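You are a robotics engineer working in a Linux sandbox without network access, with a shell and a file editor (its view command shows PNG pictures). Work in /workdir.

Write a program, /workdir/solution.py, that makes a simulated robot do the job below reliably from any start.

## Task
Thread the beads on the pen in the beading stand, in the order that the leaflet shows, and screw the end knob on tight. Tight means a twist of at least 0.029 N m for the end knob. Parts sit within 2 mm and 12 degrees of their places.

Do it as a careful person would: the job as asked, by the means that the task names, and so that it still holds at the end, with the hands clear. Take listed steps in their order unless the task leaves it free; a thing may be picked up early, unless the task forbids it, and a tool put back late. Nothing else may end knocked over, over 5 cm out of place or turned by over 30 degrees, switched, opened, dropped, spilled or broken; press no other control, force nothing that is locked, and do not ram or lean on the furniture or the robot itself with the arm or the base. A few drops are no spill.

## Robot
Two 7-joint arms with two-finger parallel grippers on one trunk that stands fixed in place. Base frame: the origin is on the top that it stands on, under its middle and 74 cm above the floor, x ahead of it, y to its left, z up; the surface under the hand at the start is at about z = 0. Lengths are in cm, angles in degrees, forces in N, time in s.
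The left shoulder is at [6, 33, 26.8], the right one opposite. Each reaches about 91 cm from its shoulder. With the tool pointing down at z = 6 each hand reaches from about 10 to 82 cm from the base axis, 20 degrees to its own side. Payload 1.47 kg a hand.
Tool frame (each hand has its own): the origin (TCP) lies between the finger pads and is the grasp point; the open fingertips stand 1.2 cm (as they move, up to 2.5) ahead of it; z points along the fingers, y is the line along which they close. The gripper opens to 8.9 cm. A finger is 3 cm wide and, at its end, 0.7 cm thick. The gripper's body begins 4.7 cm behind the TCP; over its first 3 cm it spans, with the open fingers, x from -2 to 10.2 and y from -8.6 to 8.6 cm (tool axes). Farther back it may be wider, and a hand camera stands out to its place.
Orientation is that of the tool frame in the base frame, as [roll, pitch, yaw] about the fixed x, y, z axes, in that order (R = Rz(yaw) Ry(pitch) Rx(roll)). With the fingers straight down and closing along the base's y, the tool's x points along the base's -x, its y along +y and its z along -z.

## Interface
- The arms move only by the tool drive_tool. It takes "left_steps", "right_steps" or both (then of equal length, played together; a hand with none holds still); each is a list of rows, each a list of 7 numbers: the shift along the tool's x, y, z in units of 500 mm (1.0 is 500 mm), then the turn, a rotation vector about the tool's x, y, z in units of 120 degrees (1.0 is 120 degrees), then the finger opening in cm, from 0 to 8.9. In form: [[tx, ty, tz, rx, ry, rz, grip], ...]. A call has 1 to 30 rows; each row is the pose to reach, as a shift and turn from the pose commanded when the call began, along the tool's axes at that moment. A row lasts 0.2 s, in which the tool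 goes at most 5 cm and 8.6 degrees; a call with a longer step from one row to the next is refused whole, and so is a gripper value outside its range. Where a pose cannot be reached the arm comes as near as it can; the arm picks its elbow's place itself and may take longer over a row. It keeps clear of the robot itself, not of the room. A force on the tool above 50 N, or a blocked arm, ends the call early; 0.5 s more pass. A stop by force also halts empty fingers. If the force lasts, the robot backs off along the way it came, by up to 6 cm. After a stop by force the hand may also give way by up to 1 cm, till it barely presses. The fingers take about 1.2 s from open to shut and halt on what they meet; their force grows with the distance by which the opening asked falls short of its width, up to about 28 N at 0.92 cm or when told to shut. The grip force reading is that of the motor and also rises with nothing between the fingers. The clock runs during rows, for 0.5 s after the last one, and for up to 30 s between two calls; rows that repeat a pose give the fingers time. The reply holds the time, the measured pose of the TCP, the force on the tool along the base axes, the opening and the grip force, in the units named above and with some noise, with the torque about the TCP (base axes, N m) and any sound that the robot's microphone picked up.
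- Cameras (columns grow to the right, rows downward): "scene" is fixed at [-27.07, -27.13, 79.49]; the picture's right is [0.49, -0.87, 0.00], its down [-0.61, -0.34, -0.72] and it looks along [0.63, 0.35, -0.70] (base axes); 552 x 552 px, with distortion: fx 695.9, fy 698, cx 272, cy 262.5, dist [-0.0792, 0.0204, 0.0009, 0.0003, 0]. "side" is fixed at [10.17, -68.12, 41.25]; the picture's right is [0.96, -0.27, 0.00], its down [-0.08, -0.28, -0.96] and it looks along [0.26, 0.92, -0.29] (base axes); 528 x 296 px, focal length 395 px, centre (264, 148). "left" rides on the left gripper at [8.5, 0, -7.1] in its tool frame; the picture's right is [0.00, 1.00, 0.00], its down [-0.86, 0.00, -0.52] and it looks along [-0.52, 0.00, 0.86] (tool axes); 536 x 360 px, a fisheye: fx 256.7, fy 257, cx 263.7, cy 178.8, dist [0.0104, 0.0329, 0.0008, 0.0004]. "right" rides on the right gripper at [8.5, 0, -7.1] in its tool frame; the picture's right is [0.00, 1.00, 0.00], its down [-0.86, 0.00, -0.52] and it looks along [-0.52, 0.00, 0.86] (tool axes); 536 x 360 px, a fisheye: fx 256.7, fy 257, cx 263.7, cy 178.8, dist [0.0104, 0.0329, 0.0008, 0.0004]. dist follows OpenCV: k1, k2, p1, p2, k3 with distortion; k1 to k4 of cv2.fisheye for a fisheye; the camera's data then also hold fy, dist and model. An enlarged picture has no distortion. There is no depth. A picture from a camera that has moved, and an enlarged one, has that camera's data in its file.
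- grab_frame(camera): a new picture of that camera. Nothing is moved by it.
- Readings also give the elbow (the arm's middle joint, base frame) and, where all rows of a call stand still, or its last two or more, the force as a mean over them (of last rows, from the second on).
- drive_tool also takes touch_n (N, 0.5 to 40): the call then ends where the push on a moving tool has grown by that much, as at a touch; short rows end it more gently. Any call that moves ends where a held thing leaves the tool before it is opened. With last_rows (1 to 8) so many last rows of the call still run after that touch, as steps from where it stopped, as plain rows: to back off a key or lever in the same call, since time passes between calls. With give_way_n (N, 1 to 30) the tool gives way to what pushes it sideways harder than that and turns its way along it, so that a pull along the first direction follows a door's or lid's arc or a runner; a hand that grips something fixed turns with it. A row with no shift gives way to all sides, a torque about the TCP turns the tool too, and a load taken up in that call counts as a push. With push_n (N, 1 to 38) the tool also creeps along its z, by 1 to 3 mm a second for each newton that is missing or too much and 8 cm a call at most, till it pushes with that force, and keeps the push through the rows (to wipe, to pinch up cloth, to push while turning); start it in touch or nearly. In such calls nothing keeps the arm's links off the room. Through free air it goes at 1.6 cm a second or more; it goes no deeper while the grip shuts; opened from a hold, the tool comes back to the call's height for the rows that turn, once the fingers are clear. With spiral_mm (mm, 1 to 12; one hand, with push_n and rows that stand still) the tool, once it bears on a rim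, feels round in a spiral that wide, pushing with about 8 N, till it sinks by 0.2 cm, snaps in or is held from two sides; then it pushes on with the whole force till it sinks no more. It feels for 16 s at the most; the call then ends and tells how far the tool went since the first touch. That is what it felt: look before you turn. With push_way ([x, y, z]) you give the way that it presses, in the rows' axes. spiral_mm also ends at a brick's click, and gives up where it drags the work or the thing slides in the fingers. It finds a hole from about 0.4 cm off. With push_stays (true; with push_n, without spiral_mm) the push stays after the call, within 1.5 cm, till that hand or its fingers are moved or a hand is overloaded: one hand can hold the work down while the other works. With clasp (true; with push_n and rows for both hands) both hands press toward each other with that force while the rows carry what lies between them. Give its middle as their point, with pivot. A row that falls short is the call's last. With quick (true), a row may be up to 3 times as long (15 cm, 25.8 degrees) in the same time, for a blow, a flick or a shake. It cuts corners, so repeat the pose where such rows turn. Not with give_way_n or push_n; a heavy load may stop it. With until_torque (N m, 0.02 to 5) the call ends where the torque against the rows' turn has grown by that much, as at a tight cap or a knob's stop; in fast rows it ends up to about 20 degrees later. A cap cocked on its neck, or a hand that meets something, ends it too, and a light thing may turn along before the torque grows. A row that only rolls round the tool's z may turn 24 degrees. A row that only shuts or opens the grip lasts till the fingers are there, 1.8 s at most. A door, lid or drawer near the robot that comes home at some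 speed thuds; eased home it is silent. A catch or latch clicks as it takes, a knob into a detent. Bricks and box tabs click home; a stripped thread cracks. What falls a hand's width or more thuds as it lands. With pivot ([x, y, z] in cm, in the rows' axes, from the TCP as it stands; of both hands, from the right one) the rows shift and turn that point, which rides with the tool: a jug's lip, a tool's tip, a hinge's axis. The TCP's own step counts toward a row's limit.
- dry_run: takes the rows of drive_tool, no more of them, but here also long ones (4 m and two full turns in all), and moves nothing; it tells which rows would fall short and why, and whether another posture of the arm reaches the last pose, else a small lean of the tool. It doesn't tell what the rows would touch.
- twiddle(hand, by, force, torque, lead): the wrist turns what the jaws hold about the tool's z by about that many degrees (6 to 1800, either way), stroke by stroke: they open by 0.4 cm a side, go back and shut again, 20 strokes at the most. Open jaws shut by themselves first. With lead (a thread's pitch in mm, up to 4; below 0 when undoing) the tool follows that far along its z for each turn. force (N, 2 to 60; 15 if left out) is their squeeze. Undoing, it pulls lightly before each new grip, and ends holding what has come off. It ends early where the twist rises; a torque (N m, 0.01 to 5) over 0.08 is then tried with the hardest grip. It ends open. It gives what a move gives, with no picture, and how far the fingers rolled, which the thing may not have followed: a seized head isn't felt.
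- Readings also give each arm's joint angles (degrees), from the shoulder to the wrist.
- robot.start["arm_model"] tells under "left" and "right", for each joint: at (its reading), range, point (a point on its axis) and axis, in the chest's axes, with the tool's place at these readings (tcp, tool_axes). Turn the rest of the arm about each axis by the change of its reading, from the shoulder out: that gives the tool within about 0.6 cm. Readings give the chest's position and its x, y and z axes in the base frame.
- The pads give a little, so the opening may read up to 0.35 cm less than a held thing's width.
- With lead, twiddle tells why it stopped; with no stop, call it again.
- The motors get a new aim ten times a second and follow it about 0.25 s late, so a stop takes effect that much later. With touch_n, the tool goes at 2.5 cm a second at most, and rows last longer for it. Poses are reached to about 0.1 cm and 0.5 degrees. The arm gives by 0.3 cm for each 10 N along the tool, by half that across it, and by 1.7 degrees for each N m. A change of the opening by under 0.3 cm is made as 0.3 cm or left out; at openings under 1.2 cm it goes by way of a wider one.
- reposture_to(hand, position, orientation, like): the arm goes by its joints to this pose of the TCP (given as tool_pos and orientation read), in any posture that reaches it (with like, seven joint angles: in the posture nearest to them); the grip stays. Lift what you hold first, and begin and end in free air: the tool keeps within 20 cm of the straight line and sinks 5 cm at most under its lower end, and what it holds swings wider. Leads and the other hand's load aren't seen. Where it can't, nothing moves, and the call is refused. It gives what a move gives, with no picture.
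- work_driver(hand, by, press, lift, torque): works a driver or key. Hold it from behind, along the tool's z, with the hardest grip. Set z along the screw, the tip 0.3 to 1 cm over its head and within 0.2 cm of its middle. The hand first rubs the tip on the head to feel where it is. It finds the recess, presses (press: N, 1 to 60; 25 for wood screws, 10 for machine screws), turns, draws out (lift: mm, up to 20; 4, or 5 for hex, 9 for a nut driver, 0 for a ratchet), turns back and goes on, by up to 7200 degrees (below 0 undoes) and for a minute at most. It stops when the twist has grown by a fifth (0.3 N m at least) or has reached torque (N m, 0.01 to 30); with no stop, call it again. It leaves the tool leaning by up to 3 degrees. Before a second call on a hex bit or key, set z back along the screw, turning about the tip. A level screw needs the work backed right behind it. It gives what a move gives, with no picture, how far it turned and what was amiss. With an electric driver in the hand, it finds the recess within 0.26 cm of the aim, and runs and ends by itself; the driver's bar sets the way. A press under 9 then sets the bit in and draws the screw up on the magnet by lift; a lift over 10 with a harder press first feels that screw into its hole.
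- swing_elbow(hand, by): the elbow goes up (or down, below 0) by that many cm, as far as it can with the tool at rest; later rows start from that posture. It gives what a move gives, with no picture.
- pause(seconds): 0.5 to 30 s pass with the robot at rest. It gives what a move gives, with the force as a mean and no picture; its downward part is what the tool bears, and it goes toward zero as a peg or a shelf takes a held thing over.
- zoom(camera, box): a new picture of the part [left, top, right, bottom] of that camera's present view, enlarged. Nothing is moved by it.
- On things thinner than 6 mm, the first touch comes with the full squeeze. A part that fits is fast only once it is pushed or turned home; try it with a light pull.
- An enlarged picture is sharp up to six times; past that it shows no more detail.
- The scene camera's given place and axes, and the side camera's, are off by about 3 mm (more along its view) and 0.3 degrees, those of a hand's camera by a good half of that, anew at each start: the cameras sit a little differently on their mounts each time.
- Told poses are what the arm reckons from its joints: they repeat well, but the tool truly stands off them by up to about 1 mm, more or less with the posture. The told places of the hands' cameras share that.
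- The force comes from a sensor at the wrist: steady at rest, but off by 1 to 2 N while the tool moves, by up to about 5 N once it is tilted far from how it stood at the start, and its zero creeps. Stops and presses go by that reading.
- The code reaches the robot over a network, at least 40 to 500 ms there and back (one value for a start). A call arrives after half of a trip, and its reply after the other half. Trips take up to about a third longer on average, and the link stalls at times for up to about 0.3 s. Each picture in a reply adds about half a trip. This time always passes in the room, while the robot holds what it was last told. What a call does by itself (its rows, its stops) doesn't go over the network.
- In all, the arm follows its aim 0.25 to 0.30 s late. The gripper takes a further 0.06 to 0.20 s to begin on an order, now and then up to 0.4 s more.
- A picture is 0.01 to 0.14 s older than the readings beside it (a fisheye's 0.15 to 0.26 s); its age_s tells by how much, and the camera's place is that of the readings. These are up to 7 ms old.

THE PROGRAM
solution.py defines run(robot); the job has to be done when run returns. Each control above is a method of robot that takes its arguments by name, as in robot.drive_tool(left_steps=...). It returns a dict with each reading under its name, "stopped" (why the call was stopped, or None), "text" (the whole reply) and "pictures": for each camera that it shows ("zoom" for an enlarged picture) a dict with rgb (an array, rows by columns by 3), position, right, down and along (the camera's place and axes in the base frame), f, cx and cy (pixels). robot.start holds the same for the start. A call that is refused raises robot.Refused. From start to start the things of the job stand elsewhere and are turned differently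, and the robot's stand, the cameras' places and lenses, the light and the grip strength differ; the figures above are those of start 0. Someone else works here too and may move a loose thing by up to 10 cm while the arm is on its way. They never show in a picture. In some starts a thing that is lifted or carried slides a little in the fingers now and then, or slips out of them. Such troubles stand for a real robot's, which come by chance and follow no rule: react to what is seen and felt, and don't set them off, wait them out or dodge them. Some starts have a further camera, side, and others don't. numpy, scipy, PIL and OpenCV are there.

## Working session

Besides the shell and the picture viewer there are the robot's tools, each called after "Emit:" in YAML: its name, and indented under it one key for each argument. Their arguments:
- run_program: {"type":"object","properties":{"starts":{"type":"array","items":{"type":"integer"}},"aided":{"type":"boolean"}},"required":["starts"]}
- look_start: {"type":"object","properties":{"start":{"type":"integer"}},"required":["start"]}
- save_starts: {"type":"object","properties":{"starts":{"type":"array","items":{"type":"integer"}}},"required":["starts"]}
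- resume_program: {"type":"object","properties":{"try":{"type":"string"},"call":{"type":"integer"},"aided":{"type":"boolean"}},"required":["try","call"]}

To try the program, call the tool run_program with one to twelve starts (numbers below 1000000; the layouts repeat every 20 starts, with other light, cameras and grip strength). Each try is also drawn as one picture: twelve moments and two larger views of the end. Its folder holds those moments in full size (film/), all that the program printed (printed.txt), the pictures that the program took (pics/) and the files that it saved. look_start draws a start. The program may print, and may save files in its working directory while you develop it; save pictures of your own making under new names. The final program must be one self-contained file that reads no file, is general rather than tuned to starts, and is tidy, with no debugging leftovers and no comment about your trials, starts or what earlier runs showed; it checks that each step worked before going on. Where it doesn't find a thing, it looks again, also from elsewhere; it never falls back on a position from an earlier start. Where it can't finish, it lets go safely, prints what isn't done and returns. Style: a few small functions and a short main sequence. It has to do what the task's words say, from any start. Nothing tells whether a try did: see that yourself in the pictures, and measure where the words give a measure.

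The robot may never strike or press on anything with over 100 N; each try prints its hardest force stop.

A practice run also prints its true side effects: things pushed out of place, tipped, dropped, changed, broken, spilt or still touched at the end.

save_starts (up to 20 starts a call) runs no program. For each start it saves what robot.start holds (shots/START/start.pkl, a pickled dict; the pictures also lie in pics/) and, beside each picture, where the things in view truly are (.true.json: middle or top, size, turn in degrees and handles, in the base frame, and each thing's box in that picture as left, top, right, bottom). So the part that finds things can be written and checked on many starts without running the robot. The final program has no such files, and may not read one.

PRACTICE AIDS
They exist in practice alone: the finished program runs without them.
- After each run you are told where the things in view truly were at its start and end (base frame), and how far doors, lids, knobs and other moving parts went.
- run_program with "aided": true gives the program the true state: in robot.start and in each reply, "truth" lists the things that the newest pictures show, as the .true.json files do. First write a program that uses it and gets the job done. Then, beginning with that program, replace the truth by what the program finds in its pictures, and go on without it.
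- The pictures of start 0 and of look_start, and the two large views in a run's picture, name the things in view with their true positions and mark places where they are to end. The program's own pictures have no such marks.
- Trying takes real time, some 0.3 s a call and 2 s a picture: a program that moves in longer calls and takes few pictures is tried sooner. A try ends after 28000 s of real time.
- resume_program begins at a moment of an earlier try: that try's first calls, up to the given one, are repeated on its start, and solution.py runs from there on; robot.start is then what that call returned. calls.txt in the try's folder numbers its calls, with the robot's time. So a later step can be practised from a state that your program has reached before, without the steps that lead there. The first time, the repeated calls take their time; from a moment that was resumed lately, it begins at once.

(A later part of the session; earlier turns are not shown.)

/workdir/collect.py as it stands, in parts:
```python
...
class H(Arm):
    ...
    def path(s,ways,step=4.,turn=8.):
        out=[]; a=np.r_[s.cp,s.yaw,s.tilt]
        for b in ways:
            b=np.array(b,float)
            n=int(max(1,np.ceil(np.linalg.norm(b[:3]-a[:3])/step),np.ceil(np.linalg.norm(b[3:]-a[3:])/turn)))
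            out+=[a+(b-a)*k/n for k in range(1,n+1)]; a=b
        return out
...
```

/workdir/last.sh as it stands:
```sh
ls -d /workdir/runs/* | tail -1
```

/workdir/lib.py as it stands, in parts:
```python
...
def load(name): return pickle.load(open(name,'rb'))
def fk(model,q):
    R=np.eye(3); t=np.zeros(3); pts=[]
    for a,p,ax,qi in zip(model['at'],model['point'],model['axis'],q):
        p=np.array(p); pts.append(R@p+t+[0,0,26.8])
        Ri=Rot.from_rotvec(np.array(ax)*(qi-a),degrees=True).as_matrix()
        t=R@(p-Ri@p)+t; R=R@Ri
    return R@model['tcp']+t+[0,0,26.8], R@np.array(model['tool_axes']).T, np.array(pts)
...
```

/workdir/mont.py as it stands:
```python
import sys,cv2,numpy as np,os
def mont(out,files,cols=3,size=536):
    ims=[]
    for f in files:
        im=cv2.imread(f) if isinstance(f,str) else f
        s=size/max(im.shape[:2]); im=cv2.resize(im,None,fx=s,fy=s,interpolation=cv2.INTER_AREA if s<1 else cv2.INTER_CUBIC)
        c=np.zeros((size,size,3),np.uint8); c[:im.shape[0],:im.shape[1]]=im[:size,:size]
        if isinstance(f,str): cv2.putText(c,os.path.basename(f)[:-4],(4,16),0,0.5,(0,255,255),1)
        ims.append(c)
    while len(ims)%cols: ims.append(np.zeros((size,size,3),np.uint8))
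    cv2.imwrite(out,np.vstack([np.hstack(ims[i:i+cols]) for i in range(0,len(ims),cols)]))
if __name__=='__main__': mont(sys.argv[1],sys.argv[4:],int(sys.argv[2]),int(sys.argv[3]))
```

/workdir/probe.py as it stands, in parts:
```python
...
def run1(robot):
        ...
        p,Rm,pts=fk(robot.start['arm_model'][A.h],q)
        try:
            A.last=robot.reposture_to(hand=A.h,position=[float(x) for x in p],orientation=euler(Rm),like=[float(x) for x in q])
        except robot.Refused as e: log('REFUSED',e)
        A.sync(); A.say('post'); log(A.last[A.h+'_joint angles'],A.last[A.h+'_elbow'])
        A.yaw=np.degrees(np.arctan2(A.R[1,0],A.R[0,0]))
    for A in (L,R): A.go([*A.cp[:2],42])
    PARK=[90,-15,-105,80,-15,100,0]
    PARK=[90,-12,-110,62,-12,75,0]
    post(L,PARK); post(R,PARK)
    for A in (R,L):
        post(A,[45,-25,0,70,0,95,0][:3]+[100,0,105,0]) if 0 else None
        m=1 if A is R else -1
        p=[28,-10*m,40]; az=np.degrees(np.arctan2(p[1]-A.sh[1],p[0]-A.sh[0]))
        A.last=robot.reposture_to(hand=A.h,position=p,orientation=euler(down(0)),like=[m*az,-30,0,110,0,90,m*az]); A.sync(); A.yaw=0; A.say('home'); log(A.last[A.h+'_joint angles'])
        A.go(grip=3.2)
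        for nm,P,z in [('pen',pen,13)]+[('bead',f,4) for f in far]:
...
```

```bash
cd /workdir && sed -i 's/PARK=\[90,-12,-110,62,-12,75,0\]/PARK=[90,-12,-115,85,-11,95,-140]/' probe.py && cp probe.py solution.py; python - <<'E'
import pickle,sys
sys.path.insert(0,'/workdir')
from lib import *
s=pickle.load(open('/workdir/shots/0/start.pkl','rb'))
for q in ([90,-12,-115,85,-11,95,-140],[90,-12,-115,85,-11,80,-140]):
    p,R,pts=fk(s['arm_model']['right'],q); print(q,p,Rot.from_matrix(R).as_euler('xyz',degrees=True),pts[3],pts[5])
E
```

```text
[90, -12, -115, 85, -11, 95, -140] [ 45.89 -59.68  37.27] [-176.59   -3.84  114.41] [ 10.76 -41.26  55.01] [ 41.08 -57.32  62.54]
[90, -12, -115, 85, -11, 80, -140] [ 51.63 -62.41  39.52] [173.73   7.63 114.13] [ 10.76 -41.26  55.01] [ 41.08 -57.32  62.54]
```

Emit:
run_program:
  starts: [4]

```text
start 4: the program ran to its end; ended at 0 s after 0 calls; force stops 0; side effects: none; picture: runs/011_start4/film.png
truly, at the start (base frame, cm): beadable pen middle [18.0, 27.5, 9.2], turned -90.0 degrees; disc bead middle [18.0, 1.7, 2.6], turned 60.0 degrees; spacer bead middle [20.3, 14.9, 2.5], turned 60.0 degrees; disc bead middle [11.9, 0.4, 2.6], turned 60.0 degrees; spacer bead middle [18.2, 11.3, 2.5], turned 60.0 degrees; glitter ball bead middle [22.2, 9.0, 3.1], turned 60.0 degrees; spacer bead middle [16.1, 7.6, 2.5], turned 60.0 degrees; disc bead middle [13.8, -5.6, 2.6], turned 60.0 degrees; spacer bead middle [14.0, 4.0, 2.5], turned 60.0 degrees; disc bead middle [9.8, -3.3, 2.6], turned 60.0 degrees; end knob middle [24.3, 12.6, 2.9], turned 60.0 degrees; beading leaflet middle [46.4, 15.6, 13.3], turned -90.0 degrees; beading stand middle [18.0, 27.5, 2.6], turned -90.0 degrees; folded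 purple t-shirt middle [38.0, -23.0, 3.1], turned -89.0 degrees; folded purple t-shirt middle [39.0, -22.6, 1.0], turned -91.0 degrees; barrel bead middle [20.1, 5.3, 2.9], turned 60.0 degrees
truly, at the end (base frame, cm): beadable pen middle [18.0, 27.5, 9.2], turned -90.0 degrees; disc bead middle [18.0, 1.7, 2.6], turned 60.0 degrees; spacer bead middle [20.3, 14.9, 2.5], turned 60.0 degrees; disc bead middle [11.9, 0.4, 2.6], turned 60.0 degrees; spacer bead middle [18.2, 11.3, 2.5], turned 60.0 degrees; glitter ball bead middle [22.2, 9.0, 3.1], turned 60.0 degrees; spacer bead middle [16.1, 7.6, 2.5], turned 60.0 degrees; disc bead middle [13.8, -5.6, 2.6], turned 60.0 degrees; spacer bead middle [14.0, 4.0, 2.5], turned 60.0 degrees; disc bead middle [9.8, -3.3, 2.6], turned 60.0 degrees; end knob middle [24.3, 12.6, 2.9], turned 60.0 degrees; beading leaflet middle [46.4, 15.6, 13.3], turned -90.0 degrees; beading stand middle [18.0, 27.5, 2.6], turned -90.0 degrees; folded purple t-shirt middle [38.0, -23.0, 3.1], turned -89.0 degrees; folded purple t-shirt middle [39.0, -22.6, 1.0], turned -91.0 degrees; barrel bead middle [20.1, 5.3, 2.9], turned 60.0 degrees
```

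Emit:
run_program:
  starts: [4]
  aided: true

```text
start 4: the program ran to its end; ended at 57 s after 230 calls; force stops 0; side effects: none; picture: runs/012_start4/film.png
truly, at the start (base frame, cm): beadable pen middle [18.0, 27.5, 9.2], turned -90.0 degrees; disc bead middle [18.0, 1.7, 2.6], turned 60.0 degrees; spacer bead middle [20.3, 14.9, 2.5], turned 60.0 degrees; disc bead middle [11.9, 0.4, 2.6], turned 60.0 degrees; spacer bead middle [18.2, 11.3, 2.5], turned 60.0 degrees; glitter ball bead middle [22.2, 9.0, 3.1], turned 60.0 degrees; spacer bead middle [16.1, 7.6, 2.5], turned 60.0 degrees; disc bead middle [13.8, -5.6, 2.6], turned 60.0 degrees; spacer bead middle [14.0, 4.0, 2.5], turned 60.0 degrees; disc bead middle [9.8, -3.3, 2.6], turned 60.0 degrees; end knob middle [24.3, 12.6, 2.9], turned 60.0 degrees; beading leaflet middle [46.4, 15.6, 13.3], turned -90.0 degrees; beading stand middle [18.0, 27.5, 2.6], turned -90.0 degrees; folded purple t-shirt middle [38.0, -23.0, 3.1], turned -89.0 degrees; folded purple t-shirt middle [39.0, -22.6, 1.0], turned -91.0 degrees; barrel bead middle [20.1, 5.3, 2.9], turned 60.0 degrees
truly, at the end (base frame, cm): beadable pen middle [18.0, 27.5, 9.2], turned -90.0 degrees; disc bead middle [18.0, 1.7, 2.6], turned 60.0 degrees; spacer bead middle [20.3, 14.9, 2.5], turned 60.0 degrees; disc bead middle [11.9, 0.4, 2.6], turned 60.0 degrees; spacer bead middle [18.2, 11.3, 2.5], turned 60.0 degrees; glitter ball bead middle [22.2, 9.0, 3.1], turned 60.0 degrees; spacer bead middle [16.1, 7.6, 2.5], turned 60.0 degrees; disc bead middle [13.8, -5.6, 2.6], turned 60.0 degrees; spacer bead middle [14.0, 4.0, 2.5], turned 60.0 degrees; disc bead middle [9.8, -3.3, 2.6], turned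 60.0 degrees; end knob middle [24.3, 12.6, 2.9], turned 60.0 degrees; purple t-shirt middle [37.3, 68.9, 3.4], its own corners (two of the hem, then the upper outer ends) [[35.8, 64.5, 0.1], [35.4, 70.0, 0.1], [35.4, 78.8, 0.1], [42.5, 64.4, 0.1]], the middle of its top edge [37.5, 71.9, 5.7], 19% lying open
```

```bash
cd /workdir && cut -c1-220 $(sh last.sh)/log.txt
```

```text
left go [37.8  26.76 42.  ] -> [37.83 26.67 42.02] [-180.0, 0.1, 180.0] F [-0.3, 0.1, 0.0] T [-0.02, -0.05, -0.01] op 8.88 0.0 t 1.2  
right go [46.23 -2.25 42.  ] -> [46.26 -2.26 41.93] [-180.0, 0.0, -180.0] F [-0.5, -0.2, -0.6] T [0.03, -0.08, 0.0] op 8.88 0.0 t 2.3  
left post -> [45.92 59.7  37.3 ] [176.5, -3.7, -114.3] F [0.0, 0.0, -0.2] T [0.0, -0.01, -0.01] op 8.88 0.0 t 4.9  
[86.3, -14.4, -109.0, 84.7, -13.7, 95.6, -137.9] [10.4, 42.21, 54.78]
right post -> [ 45.85 -59.72  37.23] [-176.8, -4.0, 114.6] F [-0.1, -0.2, 0.1] T [0.03, -0.02, 0.01] op 8.88 0.1 t 8.1  
[85.7, -14.4, -108.7, 84.9, -13.4, 95.5, -138.3] [10.3, -42.3, 54.8]
right home -> [27.98 -9.95 40.  ] [179.9, 0.0, 0.1] F [-0.1, 0.1, 0.0] T [-0.01, -0.02, 0.0] op 8.88 0.0 t 12.5  
[44.9, -28.7, 1.0, 115.5, 0.5, 93.3, 45.7]
right go [27.98 -9.95 40.  ] -> [ 28. -10.  40.] [179.9, 0.0, 0.2] F [0.0, -0.1, -0.1] T [0.02, 0.0, 0.0] op 3.19 0.1 t 14.2  
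r pen  [18.  27.5]    |           ##...|.##....#.........| 62
       right hand would fall short: row 2, 3 (row 2: the arm would meet the other arm; short by 1.4 cm and 2.0 degrees; another posture of the arm reaches the last pose)
r bead [13.8 -5.6]    |          ######|#############.## | 28
       right hand would fall short: row 6 (row 6: joint 2, 7 at its end (1 is at the shoulder); short by 9.1 cm and 0.0 degrees; another posture of the arm reaches the last pose
r bead [ 9.8 -3.3]    |           #####|##########..#..##| 30
       right hand would fall short: row 5 (row 5: the arm would meet the robot's body; short by 4.1 cm and 0.0 degrees; no clear posture reaches the last pose from here; it does
r bead [24.3 12.6]    |          ######|#############..# | 49
       right hand would fall short: row 5, 6 (row 5: the arm would meet the robot's body; short by 0.1 cm and 6.0 degrees; another posture of the arm reaches the last pose)
r bead [20.3 14.9]    |          ######|#############..# | 50
       right hand would fall short: row 5, 6 (row 5: the arm would meet the robot's body; short by 0.3 cm and 14.0 degrees; another posture of the arm reaches the last pose)
right post -> [ 45.87 -59.71  37.28] [-176.6, -3.8, 114.3] F [-0.3, -0.3, 0.1] T [0.05, -0.05, 0.0] op 3.19 0.1 t 32.5  
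[85.7, -14.4, -108.6, 84.9, -13.6, 95.5, -138.0] [10.3, -42.23, 54.8]
left home -> [27.98  9.96 40.  ] [-179.9, 0.2, 0.1] F [0.1, 0.3, 0.1] T [-0.04, 0.01, -0.01] op 8.88 0.1 t 36.9  
[44.3, -28.7, 1.4, 115.4, 0.8, 93.4, 45.6]
left go [27.98  9.96 40.  ] -> [27.98  9.95 40.03] [-180.0, 0.2, 0.1] F [0.0, 0.1, 0.1] T [-0.03, 0.01, -0.01] op 3.19 0.1 t 38.8  
l pen  [18.  27.5]    |    .##...######|###...##..       | 13
       left hand would fall short: row 3 (row 3: the arm would meet the robot's body; short by 0.9 cm and 0.0 degrees; another posture of the arm reaches the last pose)
l bead [13.8 -5.6]    |.#...###########|######           | 39
       left hand would fall short: row 4, 5 (row 4: the arm would meet the robot's body; short by 0.7 cm and 32.0 degrees; another posture of the arm reaches the last pose)
l bead [ 9.8 -3.3]    |.#...###########|######           | 36
       left hand would fall short: row 4, 5 (row 4: the arm would meet the robot's body; short by 0.4 cm and 20.0 degrees; another posture of the arm reaches the last pose)
l bead [24.3 12.6]    |  #..###########|########         | 27
       left hand would fall short: row 5 (row 5: the arm would meet the robot's body; short by 3.0 cm and 0.0 degrees; another posture of the arm reaches the last pose)
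l bead [20.3 14.9]    |  ...###########|########         | 23
       left hand would fall short: row 5 (row 5: the arm would meet the robot's body; short by 7.9 cm and 0.0 degrees; another posture of the arm reaches the last pose)
left post -> [45.87 59.67 37.24] [176.7, -3.8, -114.4] F [0.0, 0.1, 0.0] T [-0.01, -0.01, 0.0] op 3.19 0.1 t 57.4  
[85.6, -14.3, -108.6, 85.0, -13.4, 95.3, -138.1] [10.31, 42.2, 54.8]
```

```bash
cd /workdir && python - <<'E'
import pickle,sys
sys.path.insert(0,'/workdir')
from lib import *
s=pickle.load(open('/workdir/shots/0/start.pkl','rb'))
for q in ([90,-35,-100,95,-35,95,-140],[90,-30,-90,85,-30,95,-140],[90,-35,-85,90,-35,100,-140],[90,-40,-80,90,-40,100,-140],[110,-35,-100,90,-35,90,-140]):
    p,R,pts=fk(s['arm_model']['right'],q); print(q,p,Rot.from_matrix(R).as_euler('xyz',degrees=True),pts[3],pts[5])
E
sed -i 's/PARK=\[90,-12,-115,85,-11,95,-140\]/PARK=[90,-35,-90,90,-35,95,-140]/' probe.py && cp probe.py solution.py
```

```text
[90, -35, -100, 95, -35, 95, -140] [ 46.47 -58.33  24.89] [-170.33  -11.29  133.7 ] [ 11.17 -50.56  50.29] [ 45.45 -58.22  50.69]
[90, -30, -90, 85, -30, 95, -140] [ 52.01 -53.29  36.68] [-179.64   -0.58  137.5 ] [ 11.25 -47.65  52.18] [ 44.7  -53.01  61.45]
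[90, -35, -85, 90, -35, 100, -140] [ 49.83 -51.16  33.7 ] [-175.32   -5.39  143.86] [ 11.23 -49.44  51.07] [ 45.36 -51.44  59.13]
[90, -40, -80, 90, -40, 100, -140] [ 50.92 -50.95  34.49] [-177.36   -2.48  147.57] [ 11.17 -51.14  49.84] [ 44.91 -51.57  59.6 ]
[110, -35, -100, 90, -35, 90, -140] [ 56.79 -44.08  27.9 ] [-176.     -4.11  151.66] [ 16.86 -47.73  50.29] [ 51.75 -44.95  53.22]
```

Emit:
run_program:
  starts: [4,12,17]
  aided: true

```text
start 4: the program ran to its end; ended at 57 s after 230 calls; force stops 0; side effects: none; picture: runs/013_start4/film.png
truly, at the start (base frame, cm): beadable pen middle [18.0, 27.5, 9.2], turned -90.0 degrees; disc bead middle [18.0, 1.7, 2.6], turned 60.0 degrees; spacer bead middle [20.3, 14.9, 2.5], turned 60.0 degrees; disc bead middle [11.9, 0.4, 2.6], turned 60.0 degrees; spacer bead middle [18.2, 11.3, 2.5], turned 60.0 degrees; glitter ball bead middle [22.2, 9.0, 3.1], turned 60.0 degrees; spacer bead middle [16.1, 7.6, 2.5], turned 60.0 degrees; disc bead middle [13.8, -5.6, 2.6], turned 60.0 degrees; spacer bead middle [14.0, 4.0, 2.5], turned 60.0 degrees; disc bead middle [9.8, -3.3, 2.6], turned 60.0 degrees; end knob middle [24.3, 12.6, 2.9], turned 60.0 degrees; beading leaflet middle [46.4, 15.6, 13.3], turned -90.0 degrees; beading stand middle [18.0, 27.5, 2.6], turned -90.0 degrees; folded purple t-shirt middle [38.0, -23.0, 3.1], turned -89.0 degrees; folded purple t-shirt middle [39.0, -22.6, 1.0], turned -91.0 degrees; barrel bead middle [20.1, 5.3, 2.9], turned 60.0 degrees
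truly, at the end (base frame, cm): beadable pen middle [18.0, 27.5, 9.2], turned -90.0 degrees; disc bead middle [18.0, 1.7, 2.6], turned 60.0 degrees; spacer bead middle [20.3, 14.9, 2.5], turned 60.0 degrees; disc bead middle [11.9, 0.4, 2.6], turned 60.0 degrees; spacer bead middle [18.2, 11.3, 2.5], turned 60.0 degrees; glitter ball bead middle [22.2, 9.0, 3.1], turned 60.0 degrees; spacer bead middle [16.1, 7.6, 2.5], turned 60.0 degrees; disc bead middle [13.8, -5.6, 2.6], turned 60.0 degrees; spacer bead middle [14.0, 4.0, 2.5], turned 60.0 degrees; disc bead middle [9.8, -3.3, 2.6], turned 60.0 degrees; end knob middle [24.3, 12.6, 2.9], turned 60.0 degrees; purple t-shirt middle [37.3, 68.9, 3.4], its own corners (two of the hem, then the upper outer ends) [[35.8, 64.5, 0.1], [35.4, 70.0, 0.1], [35.4, 78.8, 0.1], [42.5, 64.4, 0.1]], the middle of its top edge [37.5, 71.9, 5.7], 19% lying open; folded purple t-shirt middle [38.0, -23.0, 3.1], turned -89.0 degrees

start 12: the program ran to its end; ended at 79 s after 230 calls; force stops 0; side effects: none; picture: runs/013_start12/film.png
truly, at the start (base frame, cm): beadable pen middle [23.0, 7.5, 9.2], turned -90.0 degrees; disc bead middle [25.2, -17.8, 2.6], turned 80.0 degrees; spacer bead middle [22.9, -4.5, 2.5], turned 80.0 degrees; disc bead middle [19.9, -21.1, 2.6], turned 80.0 degrees; spacer bead middle [22.1, -8.7, 2.5], turned 80.0 degrees; glitter ball bead middle [26.7, -9.5, 3.1], turned 80.0 degrees; spacer bead middle [21.4, -12.8, 2.5], turned 80.0 degrees; disc bead middle [23.6, -26.0, 2.6], turned 80.0 degrees; spacer bead middle [20.6, -16.9, 2.5], turned 80.0 degrees; disc bead middle [19.1, -25.2, 2.6], turned 80.0 degrees; end knob middle [27.4, -5.4, 2.9], turned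 80.0 degrees; beading leaflet middle [47.4, -6.3, 13.3], turned -95.0 degrees; folded purple t-shirt middle [43.0, -43.0, 3.1], turned -89.0 degrees; barrel bead middle [25.9, -13.6, 2.9], turned 80.0 degrees; beading stand middle [23.0, 7.5, 2.6], turned -90.0 degrees; folded purple t-shirt middle [44.0, -42.5, 1.0], turned -91.0 degrees
truly, at the end (base frame, cm): beadable pen middle [23.0, 7.5, 9.2], turned -90.0 degrees; disc bead middle [25.2, -17.8, 2.6], turned 80.0 degrees; spacer bead middle [22.9, -4.5, 2.5], turned 80.0 degrees; disc bead middle [19.9, -21.1, 2.6], turned 80.0 degrees; spacer bead middle [22.1, -8.7, 2.5], turned 80.0 degrees; glitter ball bead middle [26.7, -9.5, 3.1], turned 80.0 degrees; spacer bead middle [21.4, -12.8, 2.5], turned 80.0 degrees; disc bead middle [23.6, -26.0, 2.6], turned 80.0 degrees; spacer bead middle [20.6, -16.9, 2.5], turned 80.0 degrees; disc bead middle [19.1, -25.2, 2.6], turned 80.0 degrees; end knob middle [27.4, -5.4, 2.9], turned 80.0 degrees; purple t-shirt middle [42.3, 48.9, 3.4], its own corners (two of the hem, then the upper outer ends) [[40.8, 44.5, 0.1], [40.4, 50.0, 0.1], [40.4, 58.8, 0.1], [47.4, 44.4, 0.1]], the middle of its top edge [42.5, 51.9, 5.7], 19% lying open; folded purple t-shirt middle [43.0, -43.0, 3.1], turned -89.0 degrees; folded purple t-shirt middle [44.0, -42.5, 1.0], turned -91.0 degrees

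start 17: the program ran to its end; ended at 59 s after 230 calls; force stops 0; side effects: none; picture: runs/013_start17/film.png
truly, at the start (base frame, cm): beadable pen middle [13.0, 17.5, 9.2], turned -90.0 degrees; disc bead middle [19.8, -7.7, 2.6], turned 75.0 degrees; spacer bead middle [18.6, 5.7, 2.5], turned 75.0 degrees; disc bead middle [14.2, -10.5, 2.6], turned 75.0 degrees; spacer bead middle [17.5, 1.6, 2.5], turned 75.0 degrees; glitter ball bead middle [21.9, 0.4, 3.1], turned 75.0 degrees; spacer bead middle [16.4, -2.4, 2.5], turned 75.0 degrees; disc bead middle [17.6, -15.8, 2.6], turned 75.0 degrees; spacer bead middle [15.3, -6.5, 2.5], turned 75.0 degrees; disc bead middle [13.1, -14.6, 2.6], turned 75.0 degrees; end knob middle [23.0, 4.5, 2.9], turned 75.0 degrees; beading leaflet middle [42.0, 19.3, 13.3], turned -87.0 degrees; folded purple t-shirt middle [33.0, -33.0, 3.1], turned -89.0 degrees; folded purple t-shirt middle [34.0, -32.6, 1.0], turned -91.0 degrees; barrel bead middle [20.8, -3.6, 2.9], turned 75.0 degrees; barrel bead middle [18.7, -11.7, 2.9], turned 75.0 degrees
truly, at the end (base frame, cm): beadable pen middle [13.0, 17.5, 9.2], turned -90.0 degrees; disc bead middle [19.8, -7.7, 2.6], turned 75.0 degrees; spacer bead middle [18.6, 5.7, 2.5], turned 75.0 degrees; disc bead middle [14.2, -10.5, 2.6], turned 75.0 degrees; spacer bead middle [17.5, 1.6, 2.5], turned 75.0 degrees; glitter ball bead middle [21.9, 0.4, 3.1], turned 75.0 degrees; spacer bead middle [16.4, -2.4, 2.5], turned 75.0 degrees; disc bead middle [17.6, -15.8, 2.6], turned 75.0 degrees; spacer bead middle [15.3, -6.5, 2.5], turned 75.0 degrees; disc bead middle [13.1, -14.6, 2.6], turned 75.0 degrees; end knob middle [23.0, 4.5,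 2.9], turned 75.0 degrees; purple t-shirt middle [32.3, 58.9, 3.4], its own corners (two of the hem, then the upper outer ends) [[30.8, 54.5, 0.1], [30.4, 60.0, 0.1], [30.4, 68.8, 0.1], [37.4, 54.4, 0.1]], the middle of its top edge [32.5, 61.9, 5.7], 19% lying open; folded purple t-shirt middle [33.0, -33.0, 3.1], turned -89.0 degrees; folded purple t-shirt middle [34.0, -32.6, 1.0], turned -91.0 degrees; beading leaflet middle [42.0, 19.3, 13.3], turned -87.0 degrees
```

```bash
cd /workdir && for d in $(ls -d runs/013*); do echo $d; grep -E '^(l|r) |REF|EXC' $d/log.txt | cut -c1-200; done
```

```text
runs/013_start12
r pen  [23.   7.5]    |          ######|#############..# | 44
r bead [ 23.6 -26. ]  |       ..#######|#############    | 19
r bead [ 19.1 -25.2]  |        ........|..............   | 15
r bead [27.4 -5.4]    |         #######|###############  | 35
r bead [22.9 -4.5]    |         #######|###############  | 33
l pen  [23.   7.5]    |  ##.###########|########         | 31
l bead [ 23.6 -26. ]  | ....###########|#######          | 62
l bead [ 19.1 -25.2]  |.........#######|######           | 60
l bead [27.4 -5.4]    | ##..###########|#######          | 44
l bead [22.9 -4.5]    | ##..###########|#######          | 41
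runs/013_start17
r pen  [13.  17.5]    |           #####|######...###.....| 51
r bead [ 13.1 -14.6]  |          .#####|############.... | 20
r bead [18.6  5.7]    |          ######|############...# | 41
r bead [ 17.6 -15.8]  |         #######|############...  | 21
r bead [23.   4.5]    |          ######|############..## | 41
l pen  [13.  17.5]    | ....###########|#######          | 17
l bead [ 13.1 -14.6]  |.....###########|######           | 48
l bead [18.6  5.7]    | ###.###########|#######          | 30
l bead [ 17.6 -15.8]  |.....###########|######           | 50
l bead [23.   4.5]    |  ##.###########|########         | 33
runs/013_start4
r pen  [18.  27.5]    |           ##...|.##....#.........| 62
r bead [13.8 -5.6]    |          ######|############..## | 28
r bead [ 9.8 -3.3]    |           #####|##########.....#.| 30
r bead [24.3 12.6]    |          ######|############...# | 49
r bead [20.3 14.9]    |          ######|############...# | 50
l pen  [18.  27.5]    |    .##...###.##|###...##..       | 13
l bead [13.8 -5.6]    |.#...###########|######           | 39
l bead [ 9.8 -3.3]    |.#...###########|######           | 36
l bead [24.3 12.6]    |  #..###########|########         | 27
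l bead [20.3 14.9]    |  ...###########|########         | 23
```

```bash
cd /workdir && ls runs/010_start4/z | grep png | tr '\n' ' ' | cut -c1-1500; Z=runs/010_start4/z; python mont.py v/a.png 4 400 $(ls $Z/*part0.png | grep -v atpart) $Z/*grip0.png $(ls $Z/*rod0.png) $Z/*over0.png $Z/*_on0.png $Z/*after0.png $(ls $Z/*_part1.png | head -1) $(ls $Z/*_part9.png | head -1)  $Z/*over1.png $Z/*over4.png
```

```text
001_leaf.png 002_leafz.png 003_survey.png 004_board.png 005_boardz.png 006_fingeropen.png 007_fingeropen.png 008_finger.png 009_atpart.png 010_part0.png 011_part0.png 012_grip0.png 013_atpen.png 014_rod0.png 015_rod0.png 016_over0.png 017_on0.png 018_after0.png 019_atpart.png 020_part1.png 021_part1.png 022_grip1.png 023_atpen.png 024_rod1.png 025_rod1.png 026_over1.png 027_on1.png 028_after1.png 029_atpart.png 030_part2.png 031_part2.png 032_grip2.png 033_atpen.png 034_rod2.png 035_rod2.png 036_over2.png 037_on2.png 038_after2.png 039_atpart.png 040_part3.png 041_part3.png 042_grip3.png 043_atpen.png 044_rod3.png 045_rod3.png 046_over3.png 047_on3.png 048_after3.png 049_atpart.png 050_part4.png 051_part4.png 052_grip4.png 053_atpen.png 054_rod4.png 055_rod4.png 056_over4.png 057_on4.png 058_after4.png 059_atpart.png 060_part5.png 061_part5.png 062_grip5.png 063_atpen.png 064_rod5.png 065_rod5.png 066_over5.png 067_on5.png 068_after5.png 069_atpart.png 070_part6.png 071_part6.png 072_grip6.png 073_atpen.png 074_rod6.png 075_rod6.png 076_over6.png 077_on6.png 078_after6.png 079_atpart.png 080_part7.png 081_part7.png 082_grip7.png 083_atpen.png 084_rod7.png 085_rod7.png 086_over7.png 087_on7.png 088_after7.png 089_atpart.png 090_part8.png 091_part8.png 092_grip8.png 093_atpen.png 094_rod8.png 095_rod8.png 096_over8.png 097_on8.png 098_after8.png 099_atpart.png 100_part9.png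 101_part9.png 102_grip9.png 103_atpen.png 104_rod9.png 105_rod9.png 106_over9.png 107_on9.png 108_after9.
```

View /workdir/v/a.png

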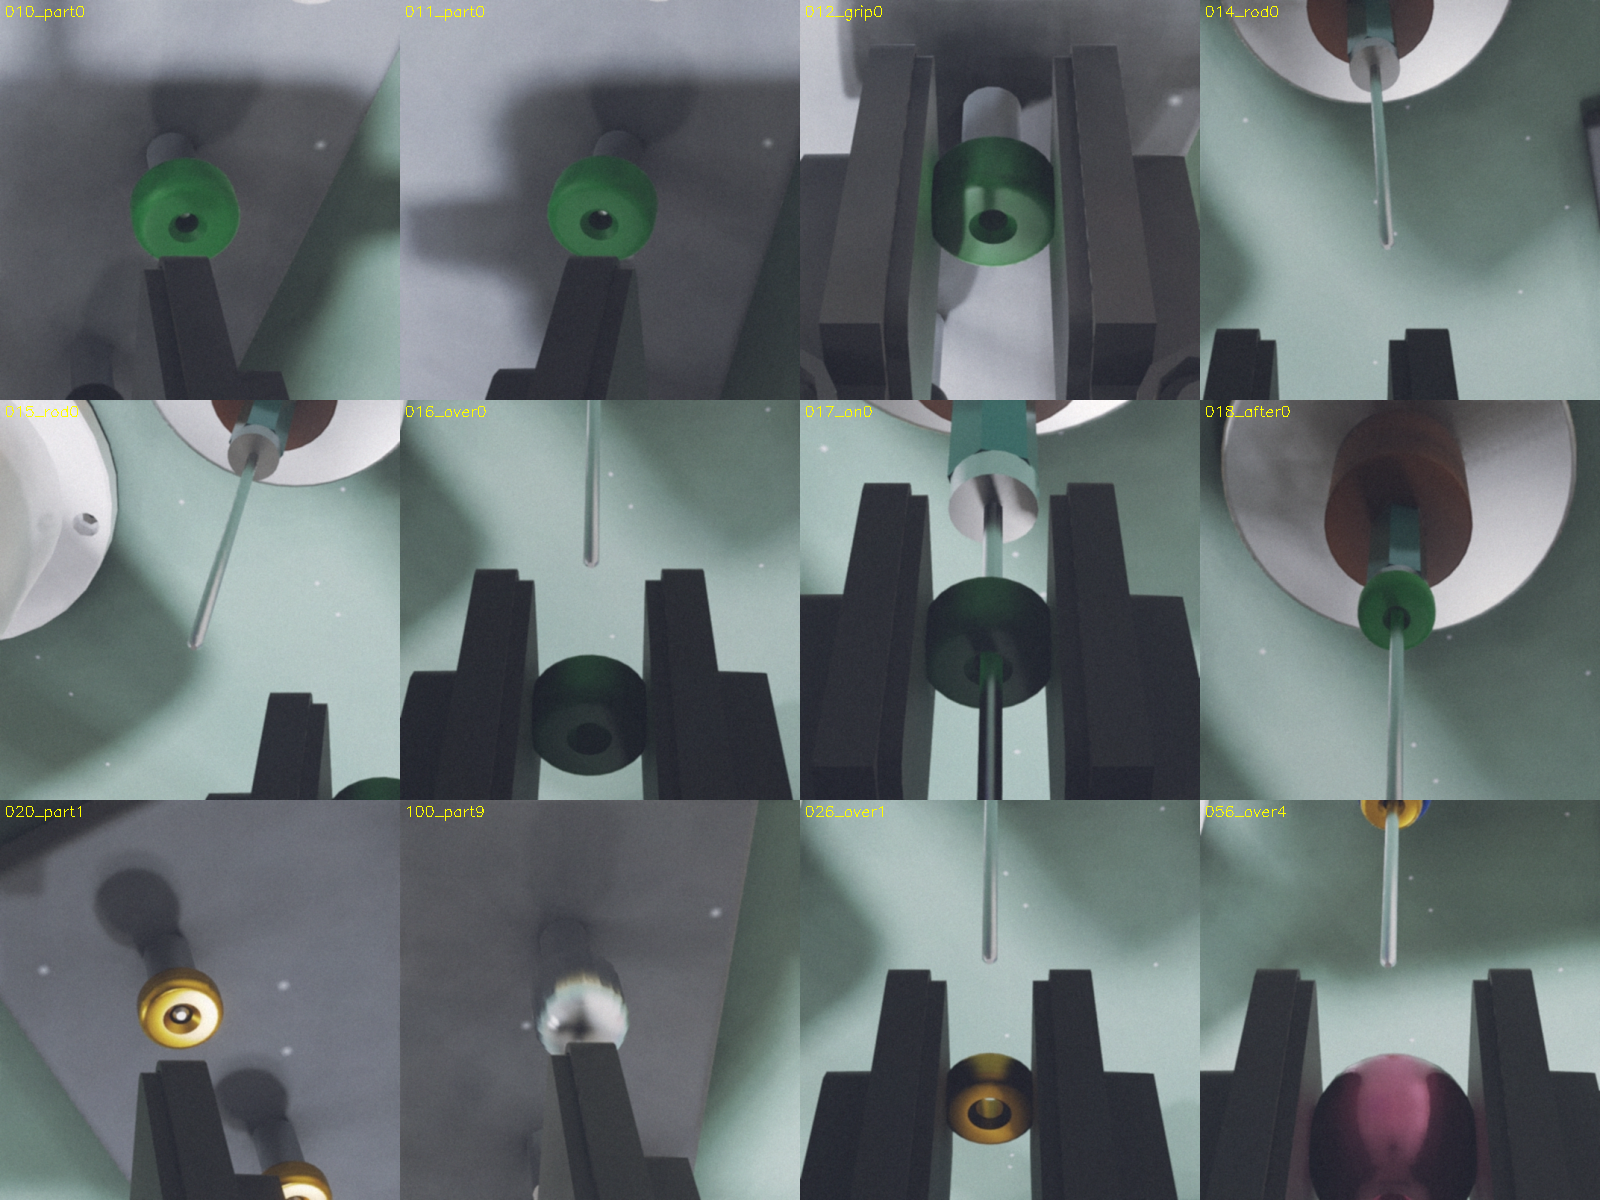

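```bash
cd /workdir && Z=runs/010_start4/z; python mont.py v/a.png 3 536 $Z/001*.png $Z/002*.png $Z/003*.png $Z/004*.png $Z/005*.png $Z/013*.png; python - <<'E'
from lib import *
c=load('runs/010_start4/z/010_part0.pkl'); print({k:v for k,v in c.items() if k!='rgb'})
c=load('runs/010_start4/z/003_survey.pkl'); print({k:v for k,v in c.items() if k not in('rgb','truth')}); print(c['truth'][0])
E
```

```text
{'position': array([17.68, 10.58, 14.99]), 'right': array([ 0.97, -0.26, -0.  ]), 'down': array([-0.22, -0.83,  0.52]), 'along': array([-0.13, -0.5 , -0.86]), 'f': 1448.8, 'cx': 15.2, 'cy': 182.1, 'age_s': 0.198, 'P': array([18. ,  1.7,  2.6]), 'p': array([15.53,  2.37,  7.96]), 'R': array([[ 0.26,  0.97,  0.  ],
       [ 0.97, -0.26,  0.  ],
       [ 0.  ,  0.  , -1.  ]]), 'op': 3.19, 'hand': 'right'}
{'position': array([41.49,  0.01, 47.01]), 'right': array([-0., -1.,  0.]), 'down': array([-0.86,  0.  ,  0.52]), 'along': array([-0.52, -0.  , -0.86]), 'f': 256.7, 'cx': 263.7, 'cy': 178.8, 'fy': 257.0, 'dist': array([0.01, 0.03, 0.  , 0.  ]), 'model': 'fisheye', 'age_s': 0.207, 'p': array([33.01,  0.01, 39.98]), 'R': array([[ 1., -0.,  0.],
       [ 0., -1., -0.],
       [ 0.,  0., -1.]]), 'hand': 'right', 'op': 8.88}
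{'name': 'beadable pen', 'centre': [18.0, 27.5, 9.2], 'size': [1.1, 1.3, 15.6], 'yaw': -90.0, 'tilt': 0, 'foot_top_z': [1.4, 17.0]}
```

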